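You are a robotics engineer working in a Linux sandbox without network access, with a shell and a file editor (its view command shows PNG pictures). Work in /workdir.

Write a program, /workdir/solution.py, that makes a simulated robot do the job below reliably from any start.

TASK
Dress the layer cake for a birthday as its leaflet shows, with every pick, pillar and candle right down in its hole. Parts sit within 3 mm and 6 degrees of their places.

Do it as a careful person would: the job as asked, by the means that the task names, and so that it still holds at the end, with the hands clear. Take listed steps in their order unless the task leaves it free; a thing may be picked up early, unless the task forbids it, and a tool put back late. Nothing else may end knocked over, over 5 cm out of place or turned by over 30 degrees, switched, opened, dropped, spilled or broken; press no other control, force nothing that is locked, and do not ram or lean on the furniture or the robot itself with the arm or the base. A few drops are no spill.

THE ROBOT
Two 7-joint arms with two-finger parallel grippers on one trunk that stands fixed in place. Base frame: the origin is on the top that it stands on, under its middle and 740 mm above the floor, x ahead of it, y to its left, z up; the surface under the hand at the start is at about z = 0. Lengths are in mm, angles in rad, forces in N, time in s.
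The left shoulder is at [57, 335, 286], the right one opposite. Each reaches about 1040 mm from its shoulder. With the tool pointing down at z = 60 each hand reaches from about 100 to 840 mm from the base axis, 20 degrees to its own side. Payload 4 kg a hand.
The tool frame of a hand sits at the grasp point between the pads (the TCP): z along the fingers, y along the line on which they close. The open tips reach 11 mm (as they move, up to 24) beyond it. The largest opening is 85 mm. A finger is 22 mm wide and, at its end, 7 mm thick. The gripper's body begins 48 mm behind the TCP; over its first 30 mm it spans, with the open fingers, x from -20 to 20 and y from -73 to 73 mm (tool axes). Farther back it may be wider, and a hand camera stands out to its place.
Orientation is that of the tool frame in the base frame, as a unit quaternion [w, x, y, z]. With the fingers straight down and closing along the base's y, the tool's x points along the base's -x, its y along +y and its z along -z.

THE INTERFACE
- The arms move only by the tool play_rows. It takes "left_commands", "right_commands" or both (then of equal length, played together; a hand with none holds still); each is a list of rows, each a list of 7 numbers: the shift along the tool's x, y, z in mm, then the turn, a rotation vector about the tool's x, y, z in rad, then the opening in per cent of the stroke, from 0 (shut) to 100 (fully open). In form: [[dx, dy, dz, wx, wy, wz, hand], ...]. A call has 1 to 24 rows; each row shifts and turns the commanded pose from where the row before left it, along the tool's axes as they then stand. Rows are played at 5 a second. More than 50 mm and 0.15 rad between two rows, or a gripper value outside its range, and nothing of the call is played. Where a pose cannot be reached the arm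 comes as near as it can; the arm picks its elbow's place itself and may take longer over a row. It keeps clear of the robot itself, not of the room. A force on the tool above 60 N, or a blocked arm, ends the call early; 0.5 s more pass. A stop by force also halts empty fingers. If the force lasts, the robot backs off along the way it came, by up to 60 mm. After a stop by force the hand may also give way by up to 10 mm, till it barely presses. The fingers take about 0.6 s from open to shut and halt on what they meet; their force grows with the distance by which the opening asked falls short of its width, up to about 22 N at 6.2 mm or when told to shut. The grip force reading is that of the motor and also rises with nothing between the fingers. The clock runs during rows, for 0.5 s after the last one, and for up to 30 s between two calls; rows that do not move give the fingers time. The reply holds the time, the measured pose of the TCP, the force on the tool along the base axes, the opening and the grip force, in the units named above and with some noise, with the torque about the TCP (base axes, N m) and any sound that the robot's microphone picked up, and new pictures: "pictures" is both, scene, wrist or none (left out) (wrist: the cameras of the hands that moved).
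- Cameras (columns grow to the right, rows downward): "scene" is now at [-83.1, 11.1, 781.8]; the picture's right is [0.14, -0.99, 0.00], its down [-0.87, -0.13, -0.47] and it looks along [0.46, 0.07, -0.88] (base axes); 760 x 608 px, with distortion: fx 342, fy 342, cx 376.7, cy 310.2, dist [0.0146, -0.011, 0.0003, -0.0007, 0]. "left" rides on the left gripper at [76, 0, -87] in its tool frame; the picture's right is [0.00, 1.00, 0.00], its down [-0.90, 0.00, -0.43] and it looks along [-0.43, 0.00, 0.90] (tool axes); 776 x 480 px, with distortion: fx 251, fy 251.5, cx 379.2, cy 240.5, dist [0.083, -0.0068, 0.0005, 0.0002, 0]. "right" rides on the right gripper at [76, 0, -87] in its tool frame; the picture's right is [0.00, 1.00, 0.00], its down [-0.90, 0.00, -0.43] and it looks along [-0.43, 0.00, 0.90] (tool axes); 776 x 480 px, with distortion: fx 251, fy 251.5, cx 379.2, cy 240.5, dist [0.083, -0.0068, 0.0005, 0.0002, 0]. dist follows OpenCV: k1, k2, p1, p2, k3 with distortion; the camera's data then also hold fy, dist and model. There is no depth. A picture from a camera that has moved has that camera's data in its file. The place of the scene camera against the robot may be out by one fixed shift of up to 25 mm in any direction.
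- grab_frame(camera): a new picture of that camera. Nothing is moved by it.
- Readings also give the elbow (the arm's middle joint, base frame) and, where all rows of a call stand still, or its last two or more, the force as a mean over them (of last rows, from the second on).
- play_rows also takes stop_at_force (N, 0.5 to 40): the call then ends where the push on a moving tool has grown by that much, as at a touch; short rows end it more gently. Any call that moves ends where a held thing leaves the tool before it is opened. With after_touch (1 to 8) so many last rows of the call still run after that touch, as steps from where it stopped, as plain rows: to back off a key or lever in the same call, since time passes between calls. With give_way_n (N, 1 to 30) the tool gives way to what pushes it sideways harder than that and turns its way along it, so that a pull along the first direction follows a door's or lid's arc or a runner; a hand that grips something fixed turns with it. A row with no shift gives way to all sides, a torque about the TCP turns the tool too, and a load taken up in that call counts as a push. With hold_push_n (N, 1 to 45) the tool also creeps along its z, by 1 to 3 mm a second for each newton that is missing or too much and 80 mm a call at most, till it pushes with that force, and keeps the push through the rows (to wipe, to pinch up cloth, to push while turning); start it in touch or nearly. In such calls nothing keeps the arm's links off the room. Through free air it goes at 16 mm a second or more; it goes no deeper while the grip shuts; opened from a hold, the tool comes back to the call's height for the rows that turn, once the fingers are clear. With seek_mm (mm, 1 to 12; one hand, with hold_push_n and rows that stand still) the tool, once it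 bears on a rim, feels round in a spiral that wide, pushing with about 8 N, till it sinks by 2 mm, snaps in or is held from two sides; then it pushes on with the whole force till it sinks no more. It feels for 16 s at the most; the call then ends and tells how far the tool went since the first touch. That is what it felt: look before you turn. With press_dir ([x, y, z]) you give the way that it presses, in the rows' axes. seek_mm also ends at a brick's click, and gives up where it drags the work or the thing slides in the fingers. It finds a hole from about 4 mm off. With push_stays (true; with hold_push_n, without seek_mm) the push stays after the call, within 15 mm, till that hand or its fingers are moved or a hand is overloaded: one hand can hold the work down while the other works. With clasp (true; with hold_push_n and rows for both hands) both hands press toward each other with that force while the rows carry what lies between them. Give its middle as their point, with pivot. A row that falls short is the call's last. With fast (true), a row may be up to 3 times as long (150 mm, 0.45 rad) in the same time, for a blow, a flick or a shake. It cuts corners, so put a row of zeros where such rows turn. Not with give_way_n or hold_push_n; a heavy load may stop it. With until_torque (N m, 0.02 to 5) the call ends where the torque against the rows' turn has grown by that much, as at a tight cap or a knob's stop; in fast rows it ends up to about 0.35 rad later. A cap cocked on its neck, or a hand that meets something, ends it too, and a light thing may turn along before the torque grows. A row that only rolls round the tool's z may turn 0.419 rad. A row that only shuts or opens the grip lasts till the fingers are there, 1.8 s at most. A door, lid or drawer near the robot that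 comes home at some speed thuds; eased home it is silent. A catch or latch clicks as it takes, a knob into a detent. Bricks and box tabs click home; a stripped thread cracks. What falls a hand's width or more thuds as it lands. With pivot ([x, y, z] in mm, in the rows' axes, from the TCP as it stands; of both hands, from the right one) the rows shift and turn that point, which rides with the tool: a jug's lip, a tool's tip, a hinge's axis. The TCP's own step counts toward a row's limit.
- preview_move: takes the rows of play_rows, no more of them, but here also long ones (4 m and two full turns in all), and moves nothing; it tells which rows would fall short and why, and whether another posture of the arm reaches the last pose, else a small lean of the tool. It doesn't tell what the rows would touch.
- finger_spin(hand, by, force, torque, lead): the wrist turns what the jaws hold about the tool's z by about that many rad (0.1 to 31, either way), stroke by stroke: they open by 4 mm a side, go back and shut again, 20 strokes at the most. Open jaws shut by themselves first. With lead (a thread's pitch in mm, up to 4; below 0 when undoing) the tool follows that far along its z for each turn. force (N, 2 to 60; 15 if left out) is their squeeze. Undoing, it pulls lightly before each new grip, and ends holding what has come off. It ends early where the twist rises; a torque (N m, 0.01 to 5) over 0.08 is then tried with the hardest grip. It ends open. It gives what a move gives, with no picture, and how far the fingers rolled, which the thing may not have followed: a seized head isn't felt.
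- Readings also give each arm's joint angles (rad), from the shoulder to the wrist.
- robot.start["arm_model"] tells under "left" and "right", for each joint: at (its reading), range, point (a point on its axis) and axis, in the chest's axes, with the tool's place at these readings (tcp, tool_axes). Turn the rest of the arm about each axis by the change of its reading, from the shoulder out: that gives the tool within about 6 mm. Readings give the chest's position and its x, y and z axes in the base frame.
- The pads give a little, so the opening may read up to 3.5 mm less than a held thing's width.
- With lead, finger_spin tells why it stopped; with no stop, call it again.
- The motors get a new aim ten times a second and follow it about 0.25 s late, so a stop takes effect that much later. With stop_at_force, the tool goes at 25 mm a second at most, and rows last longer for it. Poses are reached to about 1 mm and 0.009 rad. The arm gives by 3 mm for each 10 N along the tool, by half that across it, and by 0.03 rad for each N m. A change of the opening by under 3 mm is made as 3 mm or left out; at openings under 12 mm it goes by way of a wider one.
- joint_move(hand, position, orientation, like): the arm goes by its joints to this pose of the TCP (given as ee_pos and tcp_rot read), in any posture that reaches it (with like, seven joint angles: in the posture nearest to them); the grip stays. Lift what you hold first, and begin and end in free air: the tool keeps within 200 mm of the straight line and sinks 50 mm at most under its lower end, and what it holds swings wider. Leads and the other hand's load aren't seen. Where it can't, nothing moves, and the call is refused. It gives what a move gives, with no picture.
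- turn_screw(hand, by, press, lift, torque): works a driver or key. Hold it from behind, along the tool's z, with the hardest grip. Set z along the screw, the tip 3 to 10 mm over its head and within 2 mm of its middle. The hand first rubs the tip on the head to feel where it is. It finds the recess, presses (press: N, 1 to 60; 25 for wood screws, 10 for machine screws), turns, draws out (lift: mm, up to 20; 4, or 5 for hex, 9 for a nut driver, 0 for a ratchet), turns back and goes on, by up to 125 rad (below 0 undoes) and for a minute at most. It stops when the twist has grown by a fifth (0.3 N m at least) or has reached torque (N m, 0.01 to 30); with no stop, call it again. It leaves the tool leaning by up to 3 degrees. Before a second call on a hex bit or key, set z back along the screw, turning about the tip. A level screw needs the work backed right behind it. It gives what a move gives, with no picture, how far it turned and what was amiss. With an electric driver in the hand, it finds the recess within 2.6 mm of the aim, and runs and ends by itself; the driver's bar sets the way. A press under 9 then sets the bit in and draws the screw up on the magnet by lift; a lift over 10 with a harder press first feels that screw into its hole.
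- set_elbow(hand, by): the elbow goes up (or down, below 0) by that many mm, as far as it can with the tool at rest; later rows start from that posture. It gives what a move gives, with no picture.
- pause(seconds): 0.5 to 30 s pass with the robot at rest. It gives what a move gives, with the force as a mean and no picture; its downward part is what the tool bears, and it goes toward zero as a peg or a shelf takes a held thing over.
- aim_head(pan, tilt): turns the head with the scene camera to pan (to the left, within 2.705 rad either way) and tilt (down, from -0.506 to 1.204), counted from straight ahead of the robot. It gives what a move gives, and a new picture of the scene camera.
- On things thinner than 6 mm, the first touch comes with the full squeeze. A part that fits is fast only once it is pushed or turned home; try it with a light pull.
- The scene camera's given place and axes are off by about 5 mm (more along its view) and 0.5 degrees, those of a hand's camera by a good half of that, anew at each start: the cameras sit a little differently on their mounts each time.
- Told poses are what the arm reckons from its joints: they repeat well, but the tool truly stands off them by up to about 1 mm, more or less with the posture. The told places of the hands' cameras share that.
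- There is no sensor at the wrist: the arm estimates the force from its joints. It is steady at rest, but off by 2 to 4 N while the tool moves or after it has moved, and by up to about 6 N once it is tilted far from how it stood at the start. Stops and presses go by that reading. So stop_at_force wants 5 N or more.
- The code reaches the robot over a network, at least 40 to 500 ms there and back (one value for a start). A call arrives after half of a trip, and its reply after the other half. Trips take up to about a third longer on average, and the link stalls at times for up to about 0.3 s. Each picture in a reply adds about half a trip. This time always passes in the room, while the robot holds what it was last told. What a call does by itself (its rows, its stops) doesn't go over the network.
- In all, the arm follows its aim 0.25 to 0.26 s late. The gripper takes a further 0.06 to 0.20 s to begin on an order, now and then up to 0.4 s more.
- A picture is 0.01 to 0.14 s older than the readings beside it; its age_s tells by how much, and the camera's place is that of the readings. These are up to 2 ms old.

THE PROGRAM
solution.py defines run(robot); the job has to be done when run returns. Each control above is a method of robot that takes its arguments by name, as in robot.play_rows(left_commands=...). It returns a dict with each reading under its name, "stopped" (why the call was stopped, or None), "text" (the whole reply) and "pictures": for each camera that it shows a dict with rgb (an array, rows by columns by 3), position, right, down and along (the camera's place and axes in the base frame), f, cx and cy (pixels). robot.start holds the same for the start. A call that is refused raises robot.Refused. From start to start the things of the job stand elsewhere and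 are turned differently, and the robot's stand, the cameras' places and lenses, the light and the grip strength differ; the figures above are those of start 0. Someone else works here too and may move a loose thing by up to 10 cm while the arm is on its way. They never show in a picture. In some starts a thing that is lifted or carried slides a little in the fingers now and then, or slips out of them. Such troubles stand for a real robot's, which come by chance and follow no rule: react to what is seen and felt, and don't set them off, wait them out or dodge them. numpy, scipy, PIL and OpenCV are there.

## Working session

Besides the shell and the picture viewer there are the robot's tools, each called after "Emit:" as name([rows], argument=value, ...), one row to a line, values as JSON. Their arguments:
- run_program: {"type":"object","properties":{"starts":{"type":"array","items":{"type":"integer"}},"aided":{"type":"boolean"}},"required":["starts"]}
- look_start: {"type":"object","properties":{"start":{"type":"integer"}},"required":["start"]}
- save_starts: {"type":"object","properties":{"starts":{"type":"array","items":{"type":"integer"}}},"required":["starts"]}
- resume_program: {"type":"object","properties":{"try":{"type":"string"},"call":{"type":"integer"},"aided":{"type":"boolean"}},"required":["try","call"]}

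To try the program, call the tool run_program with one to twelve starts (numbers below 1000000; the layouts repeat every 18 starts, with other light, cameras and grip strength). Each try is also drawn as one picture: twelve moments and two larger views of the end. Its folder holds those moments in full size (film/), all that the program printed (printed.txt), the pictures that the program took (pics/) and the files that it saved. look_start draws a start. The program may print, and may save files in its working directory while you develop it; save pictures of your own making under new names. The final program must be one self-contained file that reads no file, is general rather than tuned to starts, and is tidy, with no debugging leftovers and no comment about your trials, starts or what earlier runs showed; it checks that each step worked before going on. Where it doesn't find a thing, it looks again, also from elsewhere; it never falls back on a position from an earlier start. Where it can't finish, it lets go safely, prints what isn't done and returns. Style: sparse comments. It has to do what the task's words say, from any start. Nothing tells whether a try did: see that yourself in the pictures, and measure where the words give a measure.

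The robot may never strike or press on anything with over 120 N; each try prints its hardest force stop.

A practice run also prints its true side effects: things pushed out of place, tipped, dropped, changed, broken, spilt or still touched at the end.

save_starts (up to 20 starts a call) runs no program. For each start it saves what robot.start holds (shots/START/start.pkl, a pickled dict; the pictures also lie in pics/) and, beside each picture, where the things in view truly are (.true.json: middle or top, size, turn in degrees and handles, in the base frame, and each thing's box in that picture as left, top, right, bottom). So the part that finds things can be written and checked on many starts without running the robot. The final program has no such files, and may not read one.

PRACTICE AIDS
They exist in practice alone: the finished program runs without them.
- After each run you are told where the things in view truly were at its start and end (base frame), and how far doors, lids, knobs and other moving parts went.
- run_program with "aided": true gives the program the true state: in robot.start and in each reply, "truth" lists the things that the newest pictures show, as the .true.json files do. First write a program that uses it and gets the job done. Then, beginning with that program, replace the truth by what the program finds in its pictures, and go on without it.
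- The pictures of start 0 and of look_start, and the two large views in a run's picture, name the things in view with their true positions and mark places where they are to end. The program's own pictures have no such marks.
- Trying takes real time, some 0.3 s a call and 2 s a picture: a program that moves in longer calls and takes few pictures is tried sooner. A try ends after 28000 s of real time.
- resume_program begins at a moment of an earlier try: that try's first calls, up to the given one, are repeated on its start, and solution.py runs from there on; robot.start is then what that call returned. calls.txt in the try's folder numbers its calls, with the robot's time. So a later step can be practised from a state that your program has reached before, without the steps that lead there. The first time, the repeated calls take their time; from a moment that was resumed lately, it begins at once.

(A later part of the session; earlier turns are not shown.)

```bash
cd /workdir && cat src/e_arm.py src/g_survey.py
```

```text
# ---------------------------------------------------------------- moving an arm

TRAVEL_HEIGHT = 110.0
BERTH = 50.0
TOUCH_FORCE = 3.0


class Arm:
    def __init__(self, robot, name, things):
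        self.robot, self.name, self.things = robot, name, things
        self.side = 1 if name == "left" else -1
        self.other = None
        self.opening = 20.0
        self.held = self.grip = self.use = None
        self.tries = 0
        self.random = np.random.default_rng(1)
        self.read(robot.start)
        self.aim = self.pose

    def read(self, reply):
        self.pose = shift(reply[self.name + "_ee_pos"])
        self.pose[:3, :3] = Rotation.from_quat(np.roll(reply[self.name + "_tcp_rot"], -1)).as_matrix()
        self.q = np.array(reply[self.name + "_joint angles"], float)
        self.width = reply[self.name + "_gripper_width"]
        self.force = np.array(reply[self.name + "_ft_force"], float)
        if self.held:
            self.held.pose = self.pose @ self.grip

    def call(self, control, **arguments):
        try:
            reply = getattr(self.robot, control)(**arguments)
        except self.robot.Refused as refusal:
            raise NoWay(f"{control} was refused: {refusal}") from refusal
        self.read(reply)
        self.other.read(reply)
        if reply["stopped"]:
            self.aim = self.pose
        return reply

    def hold(self, thing, use):
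        self.held, self.grip, self.use, self.tries = thing, inv(self.pose) @ thing.pose, use, 0
        self.grip[1, 3] -= apply(self.grip, thing.kind.centre[None])[0, 1]

    def rows(self, poses):
        """The rows through the poses. They count from the last aim, unless the arm is far off that."""
        error = untwist(inv(self.aim) @ self.pose)
        if norm(error[:3]) > 3 or norm(error[3:]) > 0.02:
            self.aim = self.pose
        steps = untwist(inv(np.concatenate([self.aim[None], poses[:-1]])) @ poses)
        self.aim = poses[-1]
        return np.c_[steps, np.full(len(steps), 100 * self.opening / STROKE)].tolist()

    def play(self, poses, **options):
        """Plays a row to each pose; returns why that was stopped, if it was."""
        rows = self.rows(poses)
        for first in range(0, len(rows), 24):
            stopped = self.call("play_rows", **{self.name + "_commands": rows[first:first + 24]}, **options)["stopped"]
            if stopped:
                return stopped
        return None

    def follow(self, poses, **options):
        stopped = self.play(poses, **options)
        if stopped or norm(self.pose[:3, 3] - poses[-1, :3, 3]) > 8:
            raise Trouble(f"the {self.name} arm did not get there: {stopped}")

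    def move(self, goal, step=40.0, **options):
        self.follow(line(self.pose, goal, step), **options)

    def above(self, pose, least=0):
        """The nearest pose straight above that is in free air."""
        poses = shift(np.arange(least, 260, 10)[:, None] * Z) @ pose
        hand = self.hand(poses)
        gaps = np.minimum(room(hand, self.obstacles()), height(hand) - TRAVEL_HEIGHT + 20)
        return poses[np.argmax(gaps.clip(max=22) - 0.03 * np.arange(len(poses)))]

    def rise(self):
        goal = self.above(self.pose)
        if goal[2, 3] > self.pose[2, 3] + 1:
            self.move(goal, 20)

    def settle(self, goal, level, within):
        """Corrects the aim till the hand truly stands at some level over a goal; returns the aim for the goal."""
        tip = (self.grip[:3, 3] if self.held else finger_reach(self.opening) * Z)[None]
        for _ in range(7):
            miss = (apply(goal, tip) - apply(self.pose, tip))[0] + level * Z
            if norm(miss * [1, 1, 0.5]) < within:
                break
            self.follow((shift(0.6 * miss) @ self.aim)[None])
        note("   settle", _, miss.round(2))  #dev
        return shift(-level * Z) @ self.aim

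    def feel(self, goal, heights):
        """Steps down through some heights over the goal; returns that at which the hand is borne."""
        unloaded = []
        for level in heights:
            stopped = self.play((shift(level * Z) @ goal)[None])
            if stopped or len(unloaded) > 1 and self.force[2] > np.median(unloaded) + TOUCH_FORCE:
                note("   felt", level, np.round(unloaded, 1), self.force, untwist(inv(self.aim) @ self.pose)[:3], stopped)  #dev
                return level
            unloaded.append(self.force[2])
        note("   free", np.round(unloaded, 1), self.force, untwist(inv(self.aim) @ self.pose)[:3])  #dev
        return None

    def stay(self):
        return [0.0] * 6 + [100 * self.opening / STROKE]

    def set_opening(self, width):
        self.opening = float(np.clip(width, 0, STROKE))
        self.call("play_rows", **{self.name + "_commands": [self.stay()] * 2})

    def hand(self, poses):
        """Balls for the hand and for what it holds."""
        balls = hand_balls(round(self.width if self.held else self.opening))
        if self.held:
            balls = np.vstack([balls, place_balls(self.grip, self.held.kind.balls)])
        return place_balls(poses, balls)

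    def bulk(self, q):
        return np.concatenate([self.hand(links(q, self.side)[-1]), limb_balls(q, self.side)], -2)

    def obstacles(self, *but):
        return [t for t in self.things if t not in (self.held, self.other.held) + but]

    def limb_room(self, q):
        """The clearance of the links, also that of the hand from its own upper arm."""
        limbs, hand = limb_balls(q, self.side), self.hand(links(q, self.side)[-1])[..., PAD_BALLS::3, None, :]
        own = norm(hand[..., :3] - limbs[..., None, 8:, :3]) - hand[..., 3] - limbs[..., None, 8:, 3]
        return np.minimum.reduce([room(limbs[..., :11, :], self.obstacles()), height(limbs) - 100, own.min((-1, -2))])

    def free_room(self, q, shared=True):
        """The clearance of the whole arm on its travels; shared counts the other arm in."""
        hand = self.hand(links(q, self.side)[-1])
        gap = np.minimum.reduce([self.limb_room(q), room(hand, self.obstacles()), height(hand) - TRAVEL_HEIGHT + 20])
        return np.minimum(gap, ball_gap(self.bulk(q), self.other.bulk(self.other.q)) - 10) if shared else gap

    def can_follow(self, q, poses, shared=False):
        """Whether the joints and links allow the straight ways through the poses."""
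        if len(poses) < 2:
            return np.ones(q.shape[:-1], bool)
        path = track(q, self.side, polyline(poses))
        gap = self.limb_room(path)
        if shared:
            gap = np.minimum(gap, ball_gap(self.bulk(path)[..., ::2, :], limb_balls(self.other.q, -self.side)) - 10)
        return (slack(path).min(0) > 0.17) & (gap.min(0) > 5)

    def awkwardness(self, poses):
        q = postures(poses, self.side)
        return (strain(q, self.side) + 0.35 * np.abs(q - self.q).max(-1)).min(-1)

    def posture_for(self, poses, shared=False):
        """The best posture at the first of the poses from which the others can be followed."""
        q = postures(poses[0], self.side)
        q = pull(q[slack(q) > 0.17], self.side, poses[0])
        if len(q):
            q = q[self.free_room(q, shared) > 8]
        if len(q):
            q = q[self.can_follow(q, poses, shared)]
        return q[np.argmin(strain(q, self.side) + 0.3 * norm(q - self.q))] if len(q) else None

    def fill(self, way):
        """For each leg of a route, the postures along it, a row apart."""
        legs = []
        for start, end in zip(way, way[1:]):
            tools = links(np.linspace(start, end, 30), self.side)[-1]
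            steps = untwist(inv(tools[:-1]) @ tools[1:])
            length = np.cumsum(np.r_[0, np.maximum(norm(steps[:, :3]) / 44, norm(steps[:, 3:]) / 0.13) + 1e-6])
            marks = np.linspace(0, length[-1], int(length[-1]) + 2)[1:]
            legs.append(start + np.interp(marks, length, np.linspace(0, 1, 30))[:, None] * (end - start))
        return legs

    def gives_berth(self, ends, path):
        """Whether a path keeps well off the cake and all that is on it, but near its ends."""
        tools = links(np.vstack([ends, path]), self.side)[-1]
        gaps = room(self.hand(tools), [thing for thing in self.obstacles() if thing.placed])
        wanted = (gaps[:2] - 3 + 0.3 * norm(tools[:, None, :3, 3] - tools[:2, :3, 3])).min(1)
        return (gaps > wanted.clip(max=BERTH)).all()

    def route(self, poses, shared):
        """The legs of a way through free air along which the joints can run evenly."""
        goal = self.posture_for(poses, shared)
        if goal is not None:
            ends = np.array([self.q, goal])
            margin = min(20, self.free_room(ends, shared).min() - 3)
            tools = links(ends, self.side)[-1]
            vias = [ends[:0]]
            for away in (70 * Z, 150 * Z, 230 * Z, -100 * tools[:, :3, 2], 70 * Z - 100 * tools[:, :3, 2]):
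                clear = track(ends, self.side, shift(np.linspace(0, 1, 4)[1:, None, None] * away) @ tools)[-1]
                vias += [clear[:1], clear[1:], clear]
            random = ends.mean(0) + self.random.normal(size=(300, 7)) * np.linspace(0.15, 0.8, 300)[:, None]
            for via in itertools.chain(vias, random[slack(random) > 0.17, None][:150]):
                if not len(via) or slack(via).min() > 0.17 and self.free_room(via, shared).min() > margin:
                    legs = self.fill([self.q, *via, goal])
                    path = np.vstack(legs)
                    if all(self.gives_berth(ends, part) and self.free_room(part, shared).min() > margin
                           for part in (path[::-5], path)):
                        return legs
        raise NoWay(f"the {self.name} arm finds no way")

    def rows_serve(self, start, path, poses):
        """Whether rows, in which the elbow goes its own way, do as well as the postures of a path."""
        if not len(path):
            return True
        real = track(start, self.side, links(path, self.side)[-1])
        return (slack(real).min() > min(0.17, slack(start) - 0.02)
                and self.free_room(real).min() > min(12, self.free_room(np.array([start, path[-1]])).min() - 6)
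                and strain(real[-1], self.side) < strain(path[-1], self.side) + 0.6
                and self.can_follow(real[-1], poses, True))

    def travel(self, poses, shared=False):
        """Goes through free air to the first of the poses, ready to follow the others.

        The other arm makes way, unless shared says that it has to stay."""
        if not shared:
            path = np.vstack([self.q, *self.route(poses, False)])
            ahead = track(path[-1], self.side, polyline(poses)) if len(poses) > 1 else path[:0]
            self.other.make_way(self.bulk(np.vstack([path, ahead]))[:, PAD_BALLS:].reshape(-1, 4))
        legs = self.route(poses, True)
        path = np.vstack(legs)
        tools = np.concatenate([links(path[:-1], self.side)[-1], poses[:1]])
        if not self.rows_serve(self.q, path, poses):
            apart = np.flatnonzero(ball_gap(self.hand(tools), self.other.hand(self.other.pose)) > 55)
            if not len(apart) or not self.rows_serve(path[apart[-1]], path[apart[-1] + 1:], poses):
                raise NoWay(f"the {self.name} arm has no room to swing")
            if apart[0]:
                self.follow(tools[:apart[0] + 1])
            for i in np.cumsum([len(leg) for leg in legs]) - 1:
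                if apart[0] < i < apart[-1]:
                    self.swing(path[i])
            self.swing(path[apart[-1]])
            tools = tools[min(apart[-1] + 1, len(tools) - 1):]
        self.follow(tools)

    def try_travel(self, poses, shared=False):
        try:
            self.travel(poses, shared)
        except NoWay:
            return False
        return True

    def swing(self, q):
        tool = links(q, self.side)[-1]
        quaternion = np.roll(Rotation.from_matrix(tool[:3, :3]).as_quat(), 1)
        stopped = self.call("joint_move", hand=self.name, position=tool[:3, 3].tolist(),
                            orientation=quaternion.tolist(), like=q.tolist())["stopped"]
        if stopped:
            raise Trouble(f"the {self.name} arm was stopped: {stopped}")
        self.aim = tool

    def make_way(self, swept):
        """Gets as far out of some balls as it can."""
        swept = swept[np.unique(np.round(swept / 25), axis=0, return_index=True)[1]]
        now = ball_gap(self.bulk(self.q), swept)
        if now > 45:
            return
        bearing, far, z, roll = combos(rad(np.arange(-20, 150, 20)) * self.side, (340, 440), (230, 340, 450), rad([0, 90, -90]))
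        places = (shoulder(self.side) + heading(bearing) * far[:, None]) * [1, 1, 0] + Z * z[:, None]
        poses = frame(places, -Z, self.pose[:3, 0] + 1e-3 * X) @ turn("z", roll)
        q = postures(poses, self.side)
        cost = strain(q, self.side) + np.abs(q - self.q).max(-1)
        gaps = ball_gap(self.bulk(q[np.arange(len(q)), cost.argmin(1)])[:, ::2], swept)
        cost = cost.min(1) + np.maximum(90 - gaps, 0) / 15 + 50 * (gaps < now + 10)
        any(self.try_travel(poses[i:i + 1], True) for i in np.argsort(cost)[:40] if cost[i] < 50)


# ---------------------------------------------------------------- knowing the table

COUNTS = {PLATE: 1, BIG_RACK: 1, SMALL_RACK: 1, HEXAGON: 3, HIVE: 1, BEE: 6, PILLAR: 3, HOLDER: 3, CANDLE: 3}
RACK_SEATS = {PILLAR: (BIG_RACK, grid((-52, 52), (-55, 0, 55), 7)),
              CANDLE: (SMALL_RACK, grid((-24, 24), (-50, 0, 50), 6))}
SURFACES = {CAKE: CAKE_TOP, PLATE: PLATE_TOP, BIG_RACK: 42, SMALL_RACK: 28}
SURE = 0.65
# A sign of a thing: its colour at some place and, once that is judged, the merit of its best pose.
Lead = collections.namedtuple("Lead", "kind place strength merit pose level")


class Survey:
    def __init__(self, robot):
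        self.robot = robot
        self.things = [Thing(TRUNK, np.eye(4)), Thing(HEAD, np.eye(4))]
        self.arms = [Arm(robot, name, self.things) for name in ("left", "right")]
        self.arms[0].other, self.arms[1].other = self.arms[::-1]
        self.cameras = {name: Camera(name) for name in ("scene", "left", "right")}
        self.views = [View(camera, robot.start["pictures"][name], self.arms) for name, camera in self.cameras.items()]
        self.cake = self.leaflet = self.table = self.last_seen = None
        self.refuted = []

    def all(self, kind):
        return [thing for thing in self.things if thing.kind is kind]

    def around(self, *but):
        """The things that may hide others."""
        return [thing for thing in self.things if thing.kind is not HEAD and thing not in but]

    def add(self, kind, pose):
        self.things.append(Thing(kind, pose))
        return self.things[-1]

    def snap(self, *arms):
        reply = arms[0].call("play_rows", pictures="wrist", **{arm.name + "_commands": [arm.stay()] for arm in arms})
        views = [View(self.cameras[arm.name], reply["pictures"][arm.name], self.arms) for arm in arms]
        record(self, views, reply)  #dev
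< truncated lines 303-372 >
...ing(20), exact=0, spans=(16, 12, 8, 6, 4, 3))[0]

    def find_table(self, views):
        """The work place: the table's grey top from its near, right corner to the wall and the next place."""
        fixed = [self.things[0], self.leaflet]
        reach = Floor(0, lambda cells: (distance(cells + 12 * Z, fixed) > -6) & (norm(cells) < 850))
        grey = Evidence(views, self.around()).share("table", 0, reach) > 0.6
        patches, _ = ndimage.label(ndimage.binary_opening(grey, iterations=4))
        wide = (patches > 0) & (np.bincount(patches.ravel())[patches] > 4000)
        corner = np.percentile(reach.points[wide[reach.inside]], 0.5, axis=0)
        note("  table", corner, corner - self.cake.pose[:3, 3])  #dev
        self.add(NEXT_PLACE, shift(corner))
        return Floor(0, lambda cells: reach.inside & ((cells > corner + 12) & (cells < corner + WORK_PLACE))[..., :2].all(-1))

    def calibrate_hand(self, arm):
        views = []
        for far, slant, roll in ((220, 5, 0), (160, 30, 45), (170, 30, 90), (160, 17, 135), (170, 30, 180)):
            top = apply(self.cake.pose, np.vstack([CAKE_TOP * Z, BEE_HOLES]))
            views.append(self.look(top, far, slant, arms=[arm], apart=views, roll=rad(90 + roll * arm.side)))
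            if len(views) == 1:
                steps = np.arange(-30, 31, 2.0)
                poses = self.cake.pose @ upright(*combos(steps, steps, 0, rad([0, 60])))
                self.cake.pose = poses[Evidence(views, []).vote(CAKE.dots, poses).argmax()]
        doubt = np.r_[loose(4, 0.007), 20, 20, 0.3, 0.002, 0.002, 0.2]
        cake = calibrate(self.cameras[arm.name], views, self.cake.pose, [], doubt)
        self.cake.pose = upright(cake[0, 3], cake[1, 3], 0, yaw_of(cake))
        self.cameras[arm.name].doubt = 1.0
        self.views += views

    def get_bearings(self):
        """Finds the cake, the leaflet and the table, and calibrates all cameras on the cake's holes."""
        def shift_camera(by):
            scene.camera.mount = shift(by @ scene.told[:3, :3]) @ scene.camera.mount

        scene = self.overview()
        self.things[2:], self.views = [], [scene]
        first = self.find_cake(scene)
        shift_camera(-first[2, 3] * Z)
        first[2, 3] = 0
        self.cake = self.add(CAKE, first)
        self.cake.placed = True
        self.leaflet = self.add(LEAFLET, self.find_leaflet([scene]) @ shift(-15 * X))
        for arm in self.arms:
            self.calibrate_hand(arm)
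        shift_camera(self.cake.pose[:3, 3] - first[:3, 3])
        calibrate(scene.camera, [scene], self.cake.pose, [], np.r_[loose(25, 0.006), loose(0.01, 1e-4)])
        scene.camera.doubt = 4.0
        self.clear_sight()
        self.views.append(self.overview())
        if self.track_cake(self.views[-1]):
            raise Trouble("the cake was moved while it was measured")
        self.leaflet.pose = self.find_leaflet(self.views)
        self.table = self.find_table(self.views)

    def track_cake(self, view):
        """Follows the cake, with all that is on it, if a view shows that it was moved; tells whether so."""
        def judge(pose):
            self.cake.move_to(pose)
            pose, match, count = fit(CAKE, pose, [view], self.around(self.cake), standing(5))
            return pose, match * count / (count + 30)

        old = self.cake.pose
        best = stayed = judge(old)
        if stayed[1] < 0.42:
            steps = np.arange(-120, 121, 5.0)
            poses = shift(grid(steps, steps, 0)) @ old
            pose = poses[Evidence([view], self.things[:1]).vote(CAKE.dots[:2], poses).argmax()]
            pose = fit(CAKE_SHAPE, pose, [view], self.things[:1], standing(10), spans=(8, 6, 4, 3))[0]
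            best = max((judge(pose @ turn("z", yaw)) for yaw in rad(np.arange(-60, 60, 5.0))), key=lambda pair: pair[1])
        pose = best[0] if best[1] > stayed[1] + 0.08 else stayed[0]
        change = untwist(inv(old) @ pose)
        moved = best[1] > 0.3 and (norm(change[:3]) > 4 or abs(change[5]) > 0.04)
        note("  cake %.2f %.2f" % (stayed[1], best[1]), change[:3], np.degrees(change[5]).round(1), "MOVED" * int(moved))  #dev
        self.cake.move_to(pose if moved else old)
        return moved

    def best_views(self, point, views, most=3):
        things = [thing for thing in self.around() if norm(thing.centre - point) > 12]
        near = point + np.vstack([np.eye(3), -np.eye(3)]) * 6
        sharp = np.array([view.shows(near, things).mean() * view.scale(point) for view in views])
        return [views[i] for i in np.argsort(-sharp)[:most] if sharp[i] > 0]

    def missing(self):
        return [kind for kind, count in COUNTS.items() if len(self.all(kind)) < count]

    def seated(self, kind):
        """The parts that may stand in their rack."""
        rack_kind, seats = RACK_SEATS[kind]
        for seat in [seat for stand in self.all(rack_kind) for seat in apply(stand.pose, seats)]:
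            things = [thing for thing in self.around() if norm(thing.pose[:3, 3] - seat) > 10]
            views = self.best_views(seat + kind.centre, self.views)
            if views and len(things) == len(self.around()):
                pose, match, count = fit(kind, shift(seat), views, things, standing(3, 0.01))
                vote = np.mean([agreement(kind, pose, view, things)[0] for view in views])
                yield Lead(kind, seat + kind.centre + 20 * Z, vote, (match + vote) / 2 * count / (count + 15), pose, None)

    def resting(self, kind, support, fresh):
        """The things that may rest on a support, or else on the table; those in the fresh views are judged."""
        floor, things = self.table, self.rivals(kind)
        if support:
            floor = Floor(support.pose[2, 3] + SURFACES[support.kind], lambda cells: distance(cells - Z, [support]) < 0)
        evidence = Evidence(self.views, [thing for thing in things if thing.centre[2] > floor.level or not support])
        colour, radius, spot, _, rests = SPOTTING[kind]
        level = floor.level + (spot if rests[0][0] == 0 else min(radius, 9))
        found = []
        for place, strength in evidence.spots(colour, radius, level, floor)[:2 * COUNTS[kind] + 5]:
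            sharp = evidence.sharpness(place + ring(0, radius / 2, 6)).mean(1)
            merit, pose = 0, None
            if sharp[-fresh:].max() > min(0.75, 9 / radius) and distance(place, found) > 1:
                merit, pose = identify(kind, place, floor.level, evidence, things)
                if merit > 0 and norm(floor.points[:, :2] - Thing(kind, pose).centre[:2]).min() > 4:
                    merit = 0
                found += [Thing(kind, pose)] * int(merit > 0.55)
            yield Lead(kind, place, strength * (0.3 if sharp.max() > 1 else 1), merit, pose, floor.level)

    def rivals(self, kind):
        """The things whose room a new one can't have; a holder gives way, as it may be a pillar's end."""
        return [thing for thing in self.around() if kind is not PILLAR or thing.kind is not HOLDER]

    def clashes(self, thing):
        others = [other for other in self.rivals(thing.kind) if other is not thing]
        inside = distance(apply(thing.pose, thing.kind.balls[:, :3]), [t for t in others if t.kind not in SURFACES]) < -1
        return distance(thing.centre, others) < 2 or inside.mean() > 0.25

    def find(self, anywhere, fresh):
        """Adds the unknown things that the last, fresh views show; returns the leads that want a closer look."""
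        open_leads = []
        for tier in ((PLATE, BIG_RACK), (SMALL_RACK, HEXAGON, HIVE), (BEE,), (PILLAR,), (HOLDER, CANDLE)):
            leads = []
            for kind in [kind for kind in tier if kind in self.missing()]:
                supports = [thing for thing in self.things if anywhere and kind in STEMS and thing.kind in SURFACES]
                leads += [lead for support in [None] + supports for lead in self.resting(kind, support, fresh)]
                leads += self.seated(kind) if kind in RACK_SEATS else []
            for lead in sorted(leads, key=lambda lead: -lead.merit):
                thing = Thing(lead.kind, lead.pose)
                doubts = sum(lead.kind is kind and norm(lead.place - place) < 25 for kind, place in self.refuted)
                if lead.merit > 0.2: note("  cand", lead.kind.name, round(lead.merit, 2), thing.centre.round(), lead.pose[2, 2].round(2))  #dev
                if lead.merit > 0.36 + 0.15 * doubts and lead.kind in self.missing() and not self.clashes(thing):
                    thing.level, thing.merit = lead.level, lead.merit
                    thing.views = self.best_views(thing.centre, self.views)
                    self.things.append(thing)
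            open_leads += leads
            self.things[:] = [t for t in self.things if t.kind is not HOLDER or t.placed or not self.clashes(t)]
        return [lead for lead in open_leads
                if lead.kind in self.missing() and lead.strength > 0 and distance(lead.place, self.around()) > 0]

    def explore(self, leads, tried):
        """Looks at the most promising place: one with a lead, or one that no view shows well."""
        points = self.table.points[::7] + 8 * Z
        points = points[distance(points, self.around()) > 5]
        weight = 1e-4 + np.exp(-(Evidence(self.views, self.around()).sharpness(points).max(0) / 0.45) ** 2)
        if self.last_seen is not None:
            weight *= 0.05 + 2 / (1 + (norm(points[:, :2] - self.last_seen[:2]) / 130) ** 3)
        points = np.vstack([points] + [lead.place for lead in leads])
        weight = np.append(weight, [600 * (lead.strength + lead.merit) ** 2 for lead in leads])
        known = np.array([thing.centre for thing in self.things if thing.kind in COUNTS or thing is self.cake])
        weight /= (1 + (norm(points[:, None] - known).min(1) / 220) ** 4) * (1 + (norm(points) / 620) ** 8)
        for place in tried:
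            weight *= 0.15 + 0.85 * ramp(norm(points - place), 20, 80)
        points = points[self.arms[0].random.choice(len(points), 300, p=weight / weight.sum())]
        apart = norm(points[:, None] - points)
        best = ((apart < 130).sum(1) + (apart < 10).sum(1)).argmax()
        tried.append(points[best])
        earlier = [view for view in self.views[-6:] if view.scale(points[best]) > 0.9]
        note("  explore", points[best].round(), [kind.name for kind in self.missing()])  #dev
        return self.look(np.vstack([points[best], points[apart[best] < 200][:40]]), 200, 10, apart=earlier)

    def search(self, kinds, looks, anywhere):
        """Looks round till all things of some kinds are known; tells whether they are."""
        tried, fresh = [], len(self.views)
        while True:
            leads = self.find(anywhere, fresh)
            if not set(kinds) & set(self.missing()) or len(tried) >= looks:
                return not set(kinds) & set(self.missing())
            with contextlib.suppress(NoWay):
                view = self.explore(leads, tried)
                scene = self.overview()
                if self.track_cake(scene):
                    self.views = []
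                self.review(view)
                self.views += [scene, view] if len(tried) % 4 == 0 or not self.views else [view]
            fresh = 1

    def forget(self, thing, place):
        """Gives up a thing that may now be near some place, and the pictures that show where it was."""
        note("  lost", thing.kind.name, thing.centre)  #dev
        self.things.remove(thing)
        self.last_seen, self.views = place, []

    def lose(self, thing):
        self.refuted.append((thing.kind, thing.centre))
        self.forget(thing, thing.centre)

    def review(self, view, *but):
        """Forgets the loose things that a view shows to be gone."""
        for thing in self.around(*but):
            if thing.kind in COUNTS and not thing.placed and view.scale(thing.centre) > 0.7:
                vote, shown = agreement(thing.kind, thing.pose, view, self.around(thing))
                if shown > 0.7 and vote < -0.8 + 0.6 * (thing.kind is HOLDER):
                    self.lose(thing)
                elif shown > 0.5 and thing.merit < SURE and not self.reconsider(thing, view):
                    self.things.remove(thing)

    def reconsider(self, thing, view):
        """Tries all the ways in which a part may lie, with one more view; tells whether it is there."""
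        if thing.level is None or thing.kind not in STEMS:
            return True
        things = self.around(thing)
        views = [view] + thing.views[:3] * int(agreement(thing.kind, thing.pose, view, things)[0] > -0.3)
        spot = apply(thing.pose, SPOTTING[thing.kind][2] * Z[None])[0]
        merit, pose = identify(thing.kind, spot, thing.level, Evidence(views, things), things, [thing.pose])
        note("  anew", thing.kind.name, thing.centre.round(), "%.2f -> %.2f" % (thing.merit, merit), change(thing.pose, pose, thing.kind) if merit else "")  #dev
        if merit > 0.28:
            thing.pose, thing.merit, thing.views = pose, merit, self.best_views(spot, views)
        return merit > 0.28

    def refit(self, thing, views, doubt=4.0):
        """Fits a thing to fresh views; tells whether they bear it out."""
        kind, things = thing.kind, self.around(thing)
        doubt = standing(doubt, 0.004 if thing.placed else 0.3)
        pose, match, count = fit(kind, thing.pose, views, things, doubt)
        vote, shown = max((agreement(kind, pose, view, things) for view in views), key=lambda pair: pair[1])
        note("  refit", kind.name, "match %.2f n %d vote %.2f shown %.2f" % (match, count, vote, shown), change(thing.pose, pose, kind))  #dev
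        if count < 20:
            return vote > -0.3
        thing.merit = (match + vote) / 2
        if match < 0.3 or thing.merit < 0.2 and not thing.placed:
            return False
        unmoved = norm(Thing(kind, pose).centre - thing.centre) < 5
        thing.views = views + thing.views[:2] if unmoved and not thing.placed else views
        thing.move_to(fit(kind, pose, thing.views, things, doubt, spans=(2, 1.2, 0.8))[0])
        return True

    def fit_grip(self, arm, views, doubt):
        """How a part sits in the hand, also after it has slid there, and how well the views bear that out."""
        kind, things = arm.held.kind, self.around(arm.held)
        pads = shift((finger_reach(arm.width) - 6) * Z)
        across, along, tilt = combos((0, -5, 5), (0, 5, -5, 10), (0, -0.25, 0.25))
        fits = []
        for slide in pads @ shift(stack(across, 0, along)) @ turn("y", tilt) @ inv(pads):
            fits.append(fit(kind, slide @ arm.grip, views, things, doubt, arm, len(views)))
            if fits[0][1] > 0.62:
                break
        grip, match, count = max(fits, key=lambda found: found[1] + 0.05 * (found is fits[0]))
        note("  grip", kind.name, "match %.2f (%.2f) n %d" % (match, fits[0][1], count), change(arm.grip, grip, kind))  #dev
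        return grip, match
```

```bash
cd /workdir && sed -n 76,172p src/d_view.py; echo ......; sed -n 34,112p src/g_survey.py
```

```text
        centres = self.robot[:, :3] - self.eye
        along = np.clip(ray @ centres.T, 0, far[:, None] - 3)
        miss = (centres ** 2).sum(1) - 2 * along * (ray @ centres.T) + along ** 2
        seen = self.frames(self.project(points)) & (miss > (self.robot[:, 3] + 0.5) ** 2).all(1)
        back = np.minimum(2.5 + np.geomspace(2, 420, 26) - 2, far[seen, None] - 130).clip(2.5)
        probes = points[seen, None] - ray[seen, None] * back[..., None]
        seen[seen] = (distance(probes, things, far=1.0) > 0).all(1)
        return seen

    def grey_balance(self):
        """Gains that make the table's top grey; it is what most of the picture shows around the robot."""
        pixels = self.project(stack(*combos(np.arange(0, 520, 8), np.arange(-500, 500, 8)), 0))
        colours = lookup(cv2.blur(self.raw, (3, 3)), pixels[self.frames(pixels)]).astype(float)
        colours = colours[colours.max(1) > 60]
        hues = stack(*chroma(colours))
        crowd = (norm(hues[::20, None] - hues) < 0.025).sum(1) * (norm(hues[::20]) < 0.28)
        grey = colours[norm(hues - hues[::20][crowd.argmax()]) < 0.04].mean(0)
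        return (grey.mean() / grey).astype(np.float32)

    @property
    @functools.lru_cache(maxsize=6)
    def rgb(self):
        return cv2.GaussianBlur(self.raw * self.camera.gain, (0, 0), 0.7)

    def colour(self, name):
        """How much each pixel has a colour, from 0 to 1."""
        return self.colours[name] / np.float32(255)

    def colours(self):
        red, yellow = chroma(self.rgb)
        green, blue = self.rgb[..., 1], self.rgb[..., 2]
        scale = self.focal[0] / max(self.eye[2], 150)

        def bump(image, operation, size):
            kernel = np.ones((int(size * scale) | 1,) * 2, np.uint8)
            return cv2.morphologyEx(np.log(image + 12), operation, kernel)

        grey = ramp(red + yellow, 0.5, 0.3) * ramp(red, -0.2, -0.1)
        stripes = ramp(bump(green, cv2.MORPH_BLACKHAT, 9), 0.08, 0.3)
        golden = ramp(yellow, 0.3, 0.55) * ramp(red, 0.42, 0.3) * ramp(yellow - 2 * red, -0.05, 0.15)
        level = np.log(cv2.medianBlur(np.where(grey > 0.5, blue, np.median(blue[grey > 0.5])).clip(0, 255).astype(np.uint8),
                                      min(int(45 * scale), 99) | 1) + 12.0).astype(np.float32)
        maps = {"tan": ramp(yellow, 0.17, 0.27) * ramp(yellow, 0.9, 0.7) * ramp(red, 0.02, 0.06) * ramp(red, 0.52, 0.44),
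                "orange": ramp(yellow, 0.55, 0.8) * ramp(red, 0.16, 0.24),
                "bee": ramp(cv2.GaussianBlur(golden, (0, 0), 1.8 * scale), 0.1, 0.45)
                * ramp(cv2.GaussianBlur(stripes, (0, 0), 2.5 * scale), 0.03, 0.2),
                "white": grey * ramp(np.log(self.rgb[..., 0] + 12) - level, 0.03, 0.16),
                "blue": ramp(red, -0.1, -0.3),
                "line": stripes,
                "paper": ramp(red + yellow, 0.04, 0.09) * ramp(red + yellow, 0.3, 0.2),
                "table": ramp(red + yellow, 0.09, 0.04) * ramp(green, 40, 70)}
        return {name: (255 * image).astype(np.uint8) for name, image in maps.items()}

    def cover(self, things, margin=2.0):
        """Where the picture shows neither the robot nor one of the things."""
        free = np.zeros(self.raw.shape[:2], np.uint8)
        free[4:-4, 4:-4] = 1
        sphere = np.vstack([ring(np.sin(a), np.cos(a), 8) for a in (-1.1, -0.4, 0.4, 1.1)])
        groups = [apply(t.pose, s.skin)[None] for t in things for s in t.kind.solids if s.half.max() < 500]
        for shapes in map(self.local, groups + [self.robot[:, None, :3] + sphere * (self.robot[:, None, 3:] + 1)]):
            ahead, pixels = shapes[..., 2] > 10, self.pixels(shapes).clip(-3e4, 3e4).round().astype(np.int32)
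            for i in np.flatnonzero((ahead & (norm(shapes[..., :2]) < 2.5 * shapes[..., 2])).any(1)):
                cv2.fillConvexPoly(free, cv2.convexHull(pixels[i, ahead[i]]), 0)
        size = int(2 * margin * self.focal[0] / max(self.eye[2], 150)) | 1
        return cv2.erode(free, np.ones((size, size), np.uint8)).astype(np.float32)


# ---------------------------------------------------------------- fitting a thing to pictures

# The mix of red, green and blue in which each colour is brighter than what lies around it.
CONTRAST = {"white": (0.1, 0.2, 0.7), "dark": (-0.4, -0.4, -0.2), "tan": (0.5, 0, -0.7), "orange": (0.4, 0, -0.8),
            "bee": (0, -0.1, -0.9), "blue": (-0.9, -0.1, 0.1), "paper": (0.8, 0.2, -0.3), "line": (-0.5, -0.5, 0)}
RIM_COLOURS = list(CONTRAST)


def facing(a, b, c):
    return unit(np.cross(b - a, c - a))


def outline(kind, pose, view, things):
    """The visible points on a thing's outline: own frame, normals in the picture, colours."""
    eye = apply(inv(pose), view.eye[None])[0]
    marks = [(points, colour) for points, colour in kind.marks if unit(eye - points[0]) @ facing(*points[:3]) > 0.35]
    rims = []
    for points, colour in [*kind.hulls, *marks]:
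        local = view.local(apply(pose, points))
        if local[:, 2].min() < 15:
            return np.zeros((0, 3)), np.zeros((0, 2)), np.zeros(0, int)
        flat = local[:, :2] / local[:, 2:] * view.focal
        order = cv2.convexHull(flat.astype(np.float32), returnPoints=False)[:, 0]
        order = np.append(order, order[0])
        along = np.diff(flat[order], axis=0)
        rims.append((points[order], flat[order], unit(along[:, ::-1] * [1, -1]), np.cumsum(np.r_[0, norm(along)]), colour))
    found = []
    for index, (points, flat, _, length, colour) in enumerate(rims):
        count = int(np.clip(length[-1] / 2.5, 8, 110))
......
    def snap(self, *arms):
        reply = arms[0].call("play_rows", pictures="wrist", **{arm.name + "_commands": [arm.stay()] for arm in arms})
        views = [View(self.cameras[arm.name], reply["pictures"][arm.name], self.arms) for arm in arms]
        record(self, views, reply)  #dev
        return views

    def overview(self):
        reply = self.robot.grab_frame(camera="scene")
        view = View(self.cameras["scene"], reply["pictures"]["scene"], self.arms)
        record(self, [view], reply)  #dev
        return view

    def clear_sight(self):
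        """Gets the hands out of the scene camera's sight of the cake."""
        ends = [(-80, 0, 780), self.cake.centre + 250 * Z]
        for arm in self.arms:
            arm.make_way(np.vstack([balls_along(self.cake.centre, end, 110, 12) for end in ends]))

    def aim_camera(self, points, far, slant, arms=None, apart=(), but=(), roll=None):
        """Brings a free hand's camera to aim at the first point and show as many as may be of the others.

        It looks from about slant degrees off the vertical, and from elsewhere than the views in apart."""
        busy = [arm.bulk(arm.q) for arm in self.arms if arm.held]
        target = points[0]
        lean, bearing, reach = combos(rad(np.arange(4, 75, 13)), rad(np.arange(0, 360, 30)), far * np.array([1, 1.2, 1.45]))
        back = heading(bearing) * np.sin(lean)[:, None] + Z * np.cos(lean)[:, None]
        eyes = target + back * reach[:, None]
        probes = points[:, None] + unit(eyes[:, None] - points)[:, :, None] * np.geomspace(4, 200, 18)[:, None]
        seen = (distance(probes, self.around(*but), far=3.0) > 1).all(-1)
        for balls in busy:
            seen &= ball_gap(np.insert(probes, 3, 0, -1), balls) > 0
        cost = 1.5 * np.abs(lean - rad(slant)) + 3 * (reach / far - 1) + 3 * ~seen[:, 0]
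        for view in apart:
            cost += 4 * np.maximum((1.0 if busy else 0.6) - norm(back - unit(view.eye - target)), 0)
        rolls = rad(np.arange(0, 360, 30))
        cameras = frame(eyes[:, None], -back[:, None], heading(rolls)) @ turn("x", -0.36)
        x, y, z = np.moveaxis(apply(inv(cameras), points), -1, 0)
        cost = cost[:, None] + 5 - 5 * ((np.abs(x) < 1.1 * z) & (np.abs(y + 0.35 * z) < 0.45 * z) & seen[:, None]).mean(-1)
        if roll is not None:
            cost = cost + 2 * np.abs(wrap(rolls - roll))
        order = np.argsort(cost.ravel())[:1500]
        poses, cost = (cameras @ inv(CAMERA_IN_HAND)).reshape(-1, 4, 4)[order], cost.ravel()[order]
        options = []
        for arm in arms or [arm for arm in self.arms if not arm.held]:
            hand = arm.hand(poses)[:, ::3]
            free = (height(hand) > TRAVEL_HEIGHT - 10) & (room(hand, arm.obstacles()) > 20)
            for balls in busy:
                free[free] = ball_gap(hand[free], np.vstack([balls[::2] + [0, 0, up, 0] for up in (-50, 0, 50, 100)])) > 30
            totals = cost[free] + 0.6 * arm.awkwardness(poses[free])
            options += [(total, arm, pose) for total, pose in zip(totals, poses[free]) if total < 25]
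        for _, arm, pose in sorted(options, key=lambda option: option[0])[:50]:
            if arm.try_travel(pose[None], bool(busy)):
                return arm
        raise NoWay("there is no place to look from")

    def look(self, points, far=200, slant=20, **options):
        return self.snap(self.aim_camera(points, far, slant, **options))[0]

    def find_cake(self, view):
        """The cake's pose as one view from above tells it, the height included."""
        things = [thing for thing in self.around() if thing.kind in (TRUNK, LEAFLET)]
        poses = upright(*combos(np.arange(100, 650, 10.0), np.arange(-450, 450, 10.0), 0, 0))
        pose = poses[Evidence([view], things).vote(CAKE.dots[:2], poses).argmax()]
        doubt = np.array([20, 20, 20, 0.002, 0.002, 0.3])
        pose = fit(CAKE_SHAPE, pose, [view], things, doubt, spans=(12, 8, 6, 4, 3))[0]
        fits = [fit(CAKE, pose @ turn("z", yaw), [view], things, doubt / 4) for yaw in rad(np.arange(0, 120, 5.0))]
        return max(fits, key=lambda found: found[1] + len(rings_in(view, found[0], [])) / 9 * (found[1] > 0.45))[0]

    def find_leaflet(self, views):
        things = self.around(self.leaflet)
        yaw, ahead, aside = combos(rad(np.arange(-84, 85, 4.0)), np.arange(120, 420, 10.0), np.arange(-300, 301, 12.0))
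        poses = shift(self.cake.pose[:3, 3]) @ turn("z", yaw) @ shift(stack(ahead, aside, 0))
        pose = poses[Evidence(views, things).vote(LEAFLET.dots, poses, 3).argmax()]
        return fit(LEAFLET, pose, views, things, standing(20), exact=0, spans=(16, 12, 8, 6, 4, 3))[0]

    def find_table(self, views):
        """The work place: the table's grey top from its near, right corner to the wall and the next place."""
        fixed = [self.things[0], self.leaflet]
        reach = Floor(0, lambda cells: (distance(cells + 12 * Z, fixed) > -6) & (norm(cells) < 850))
```

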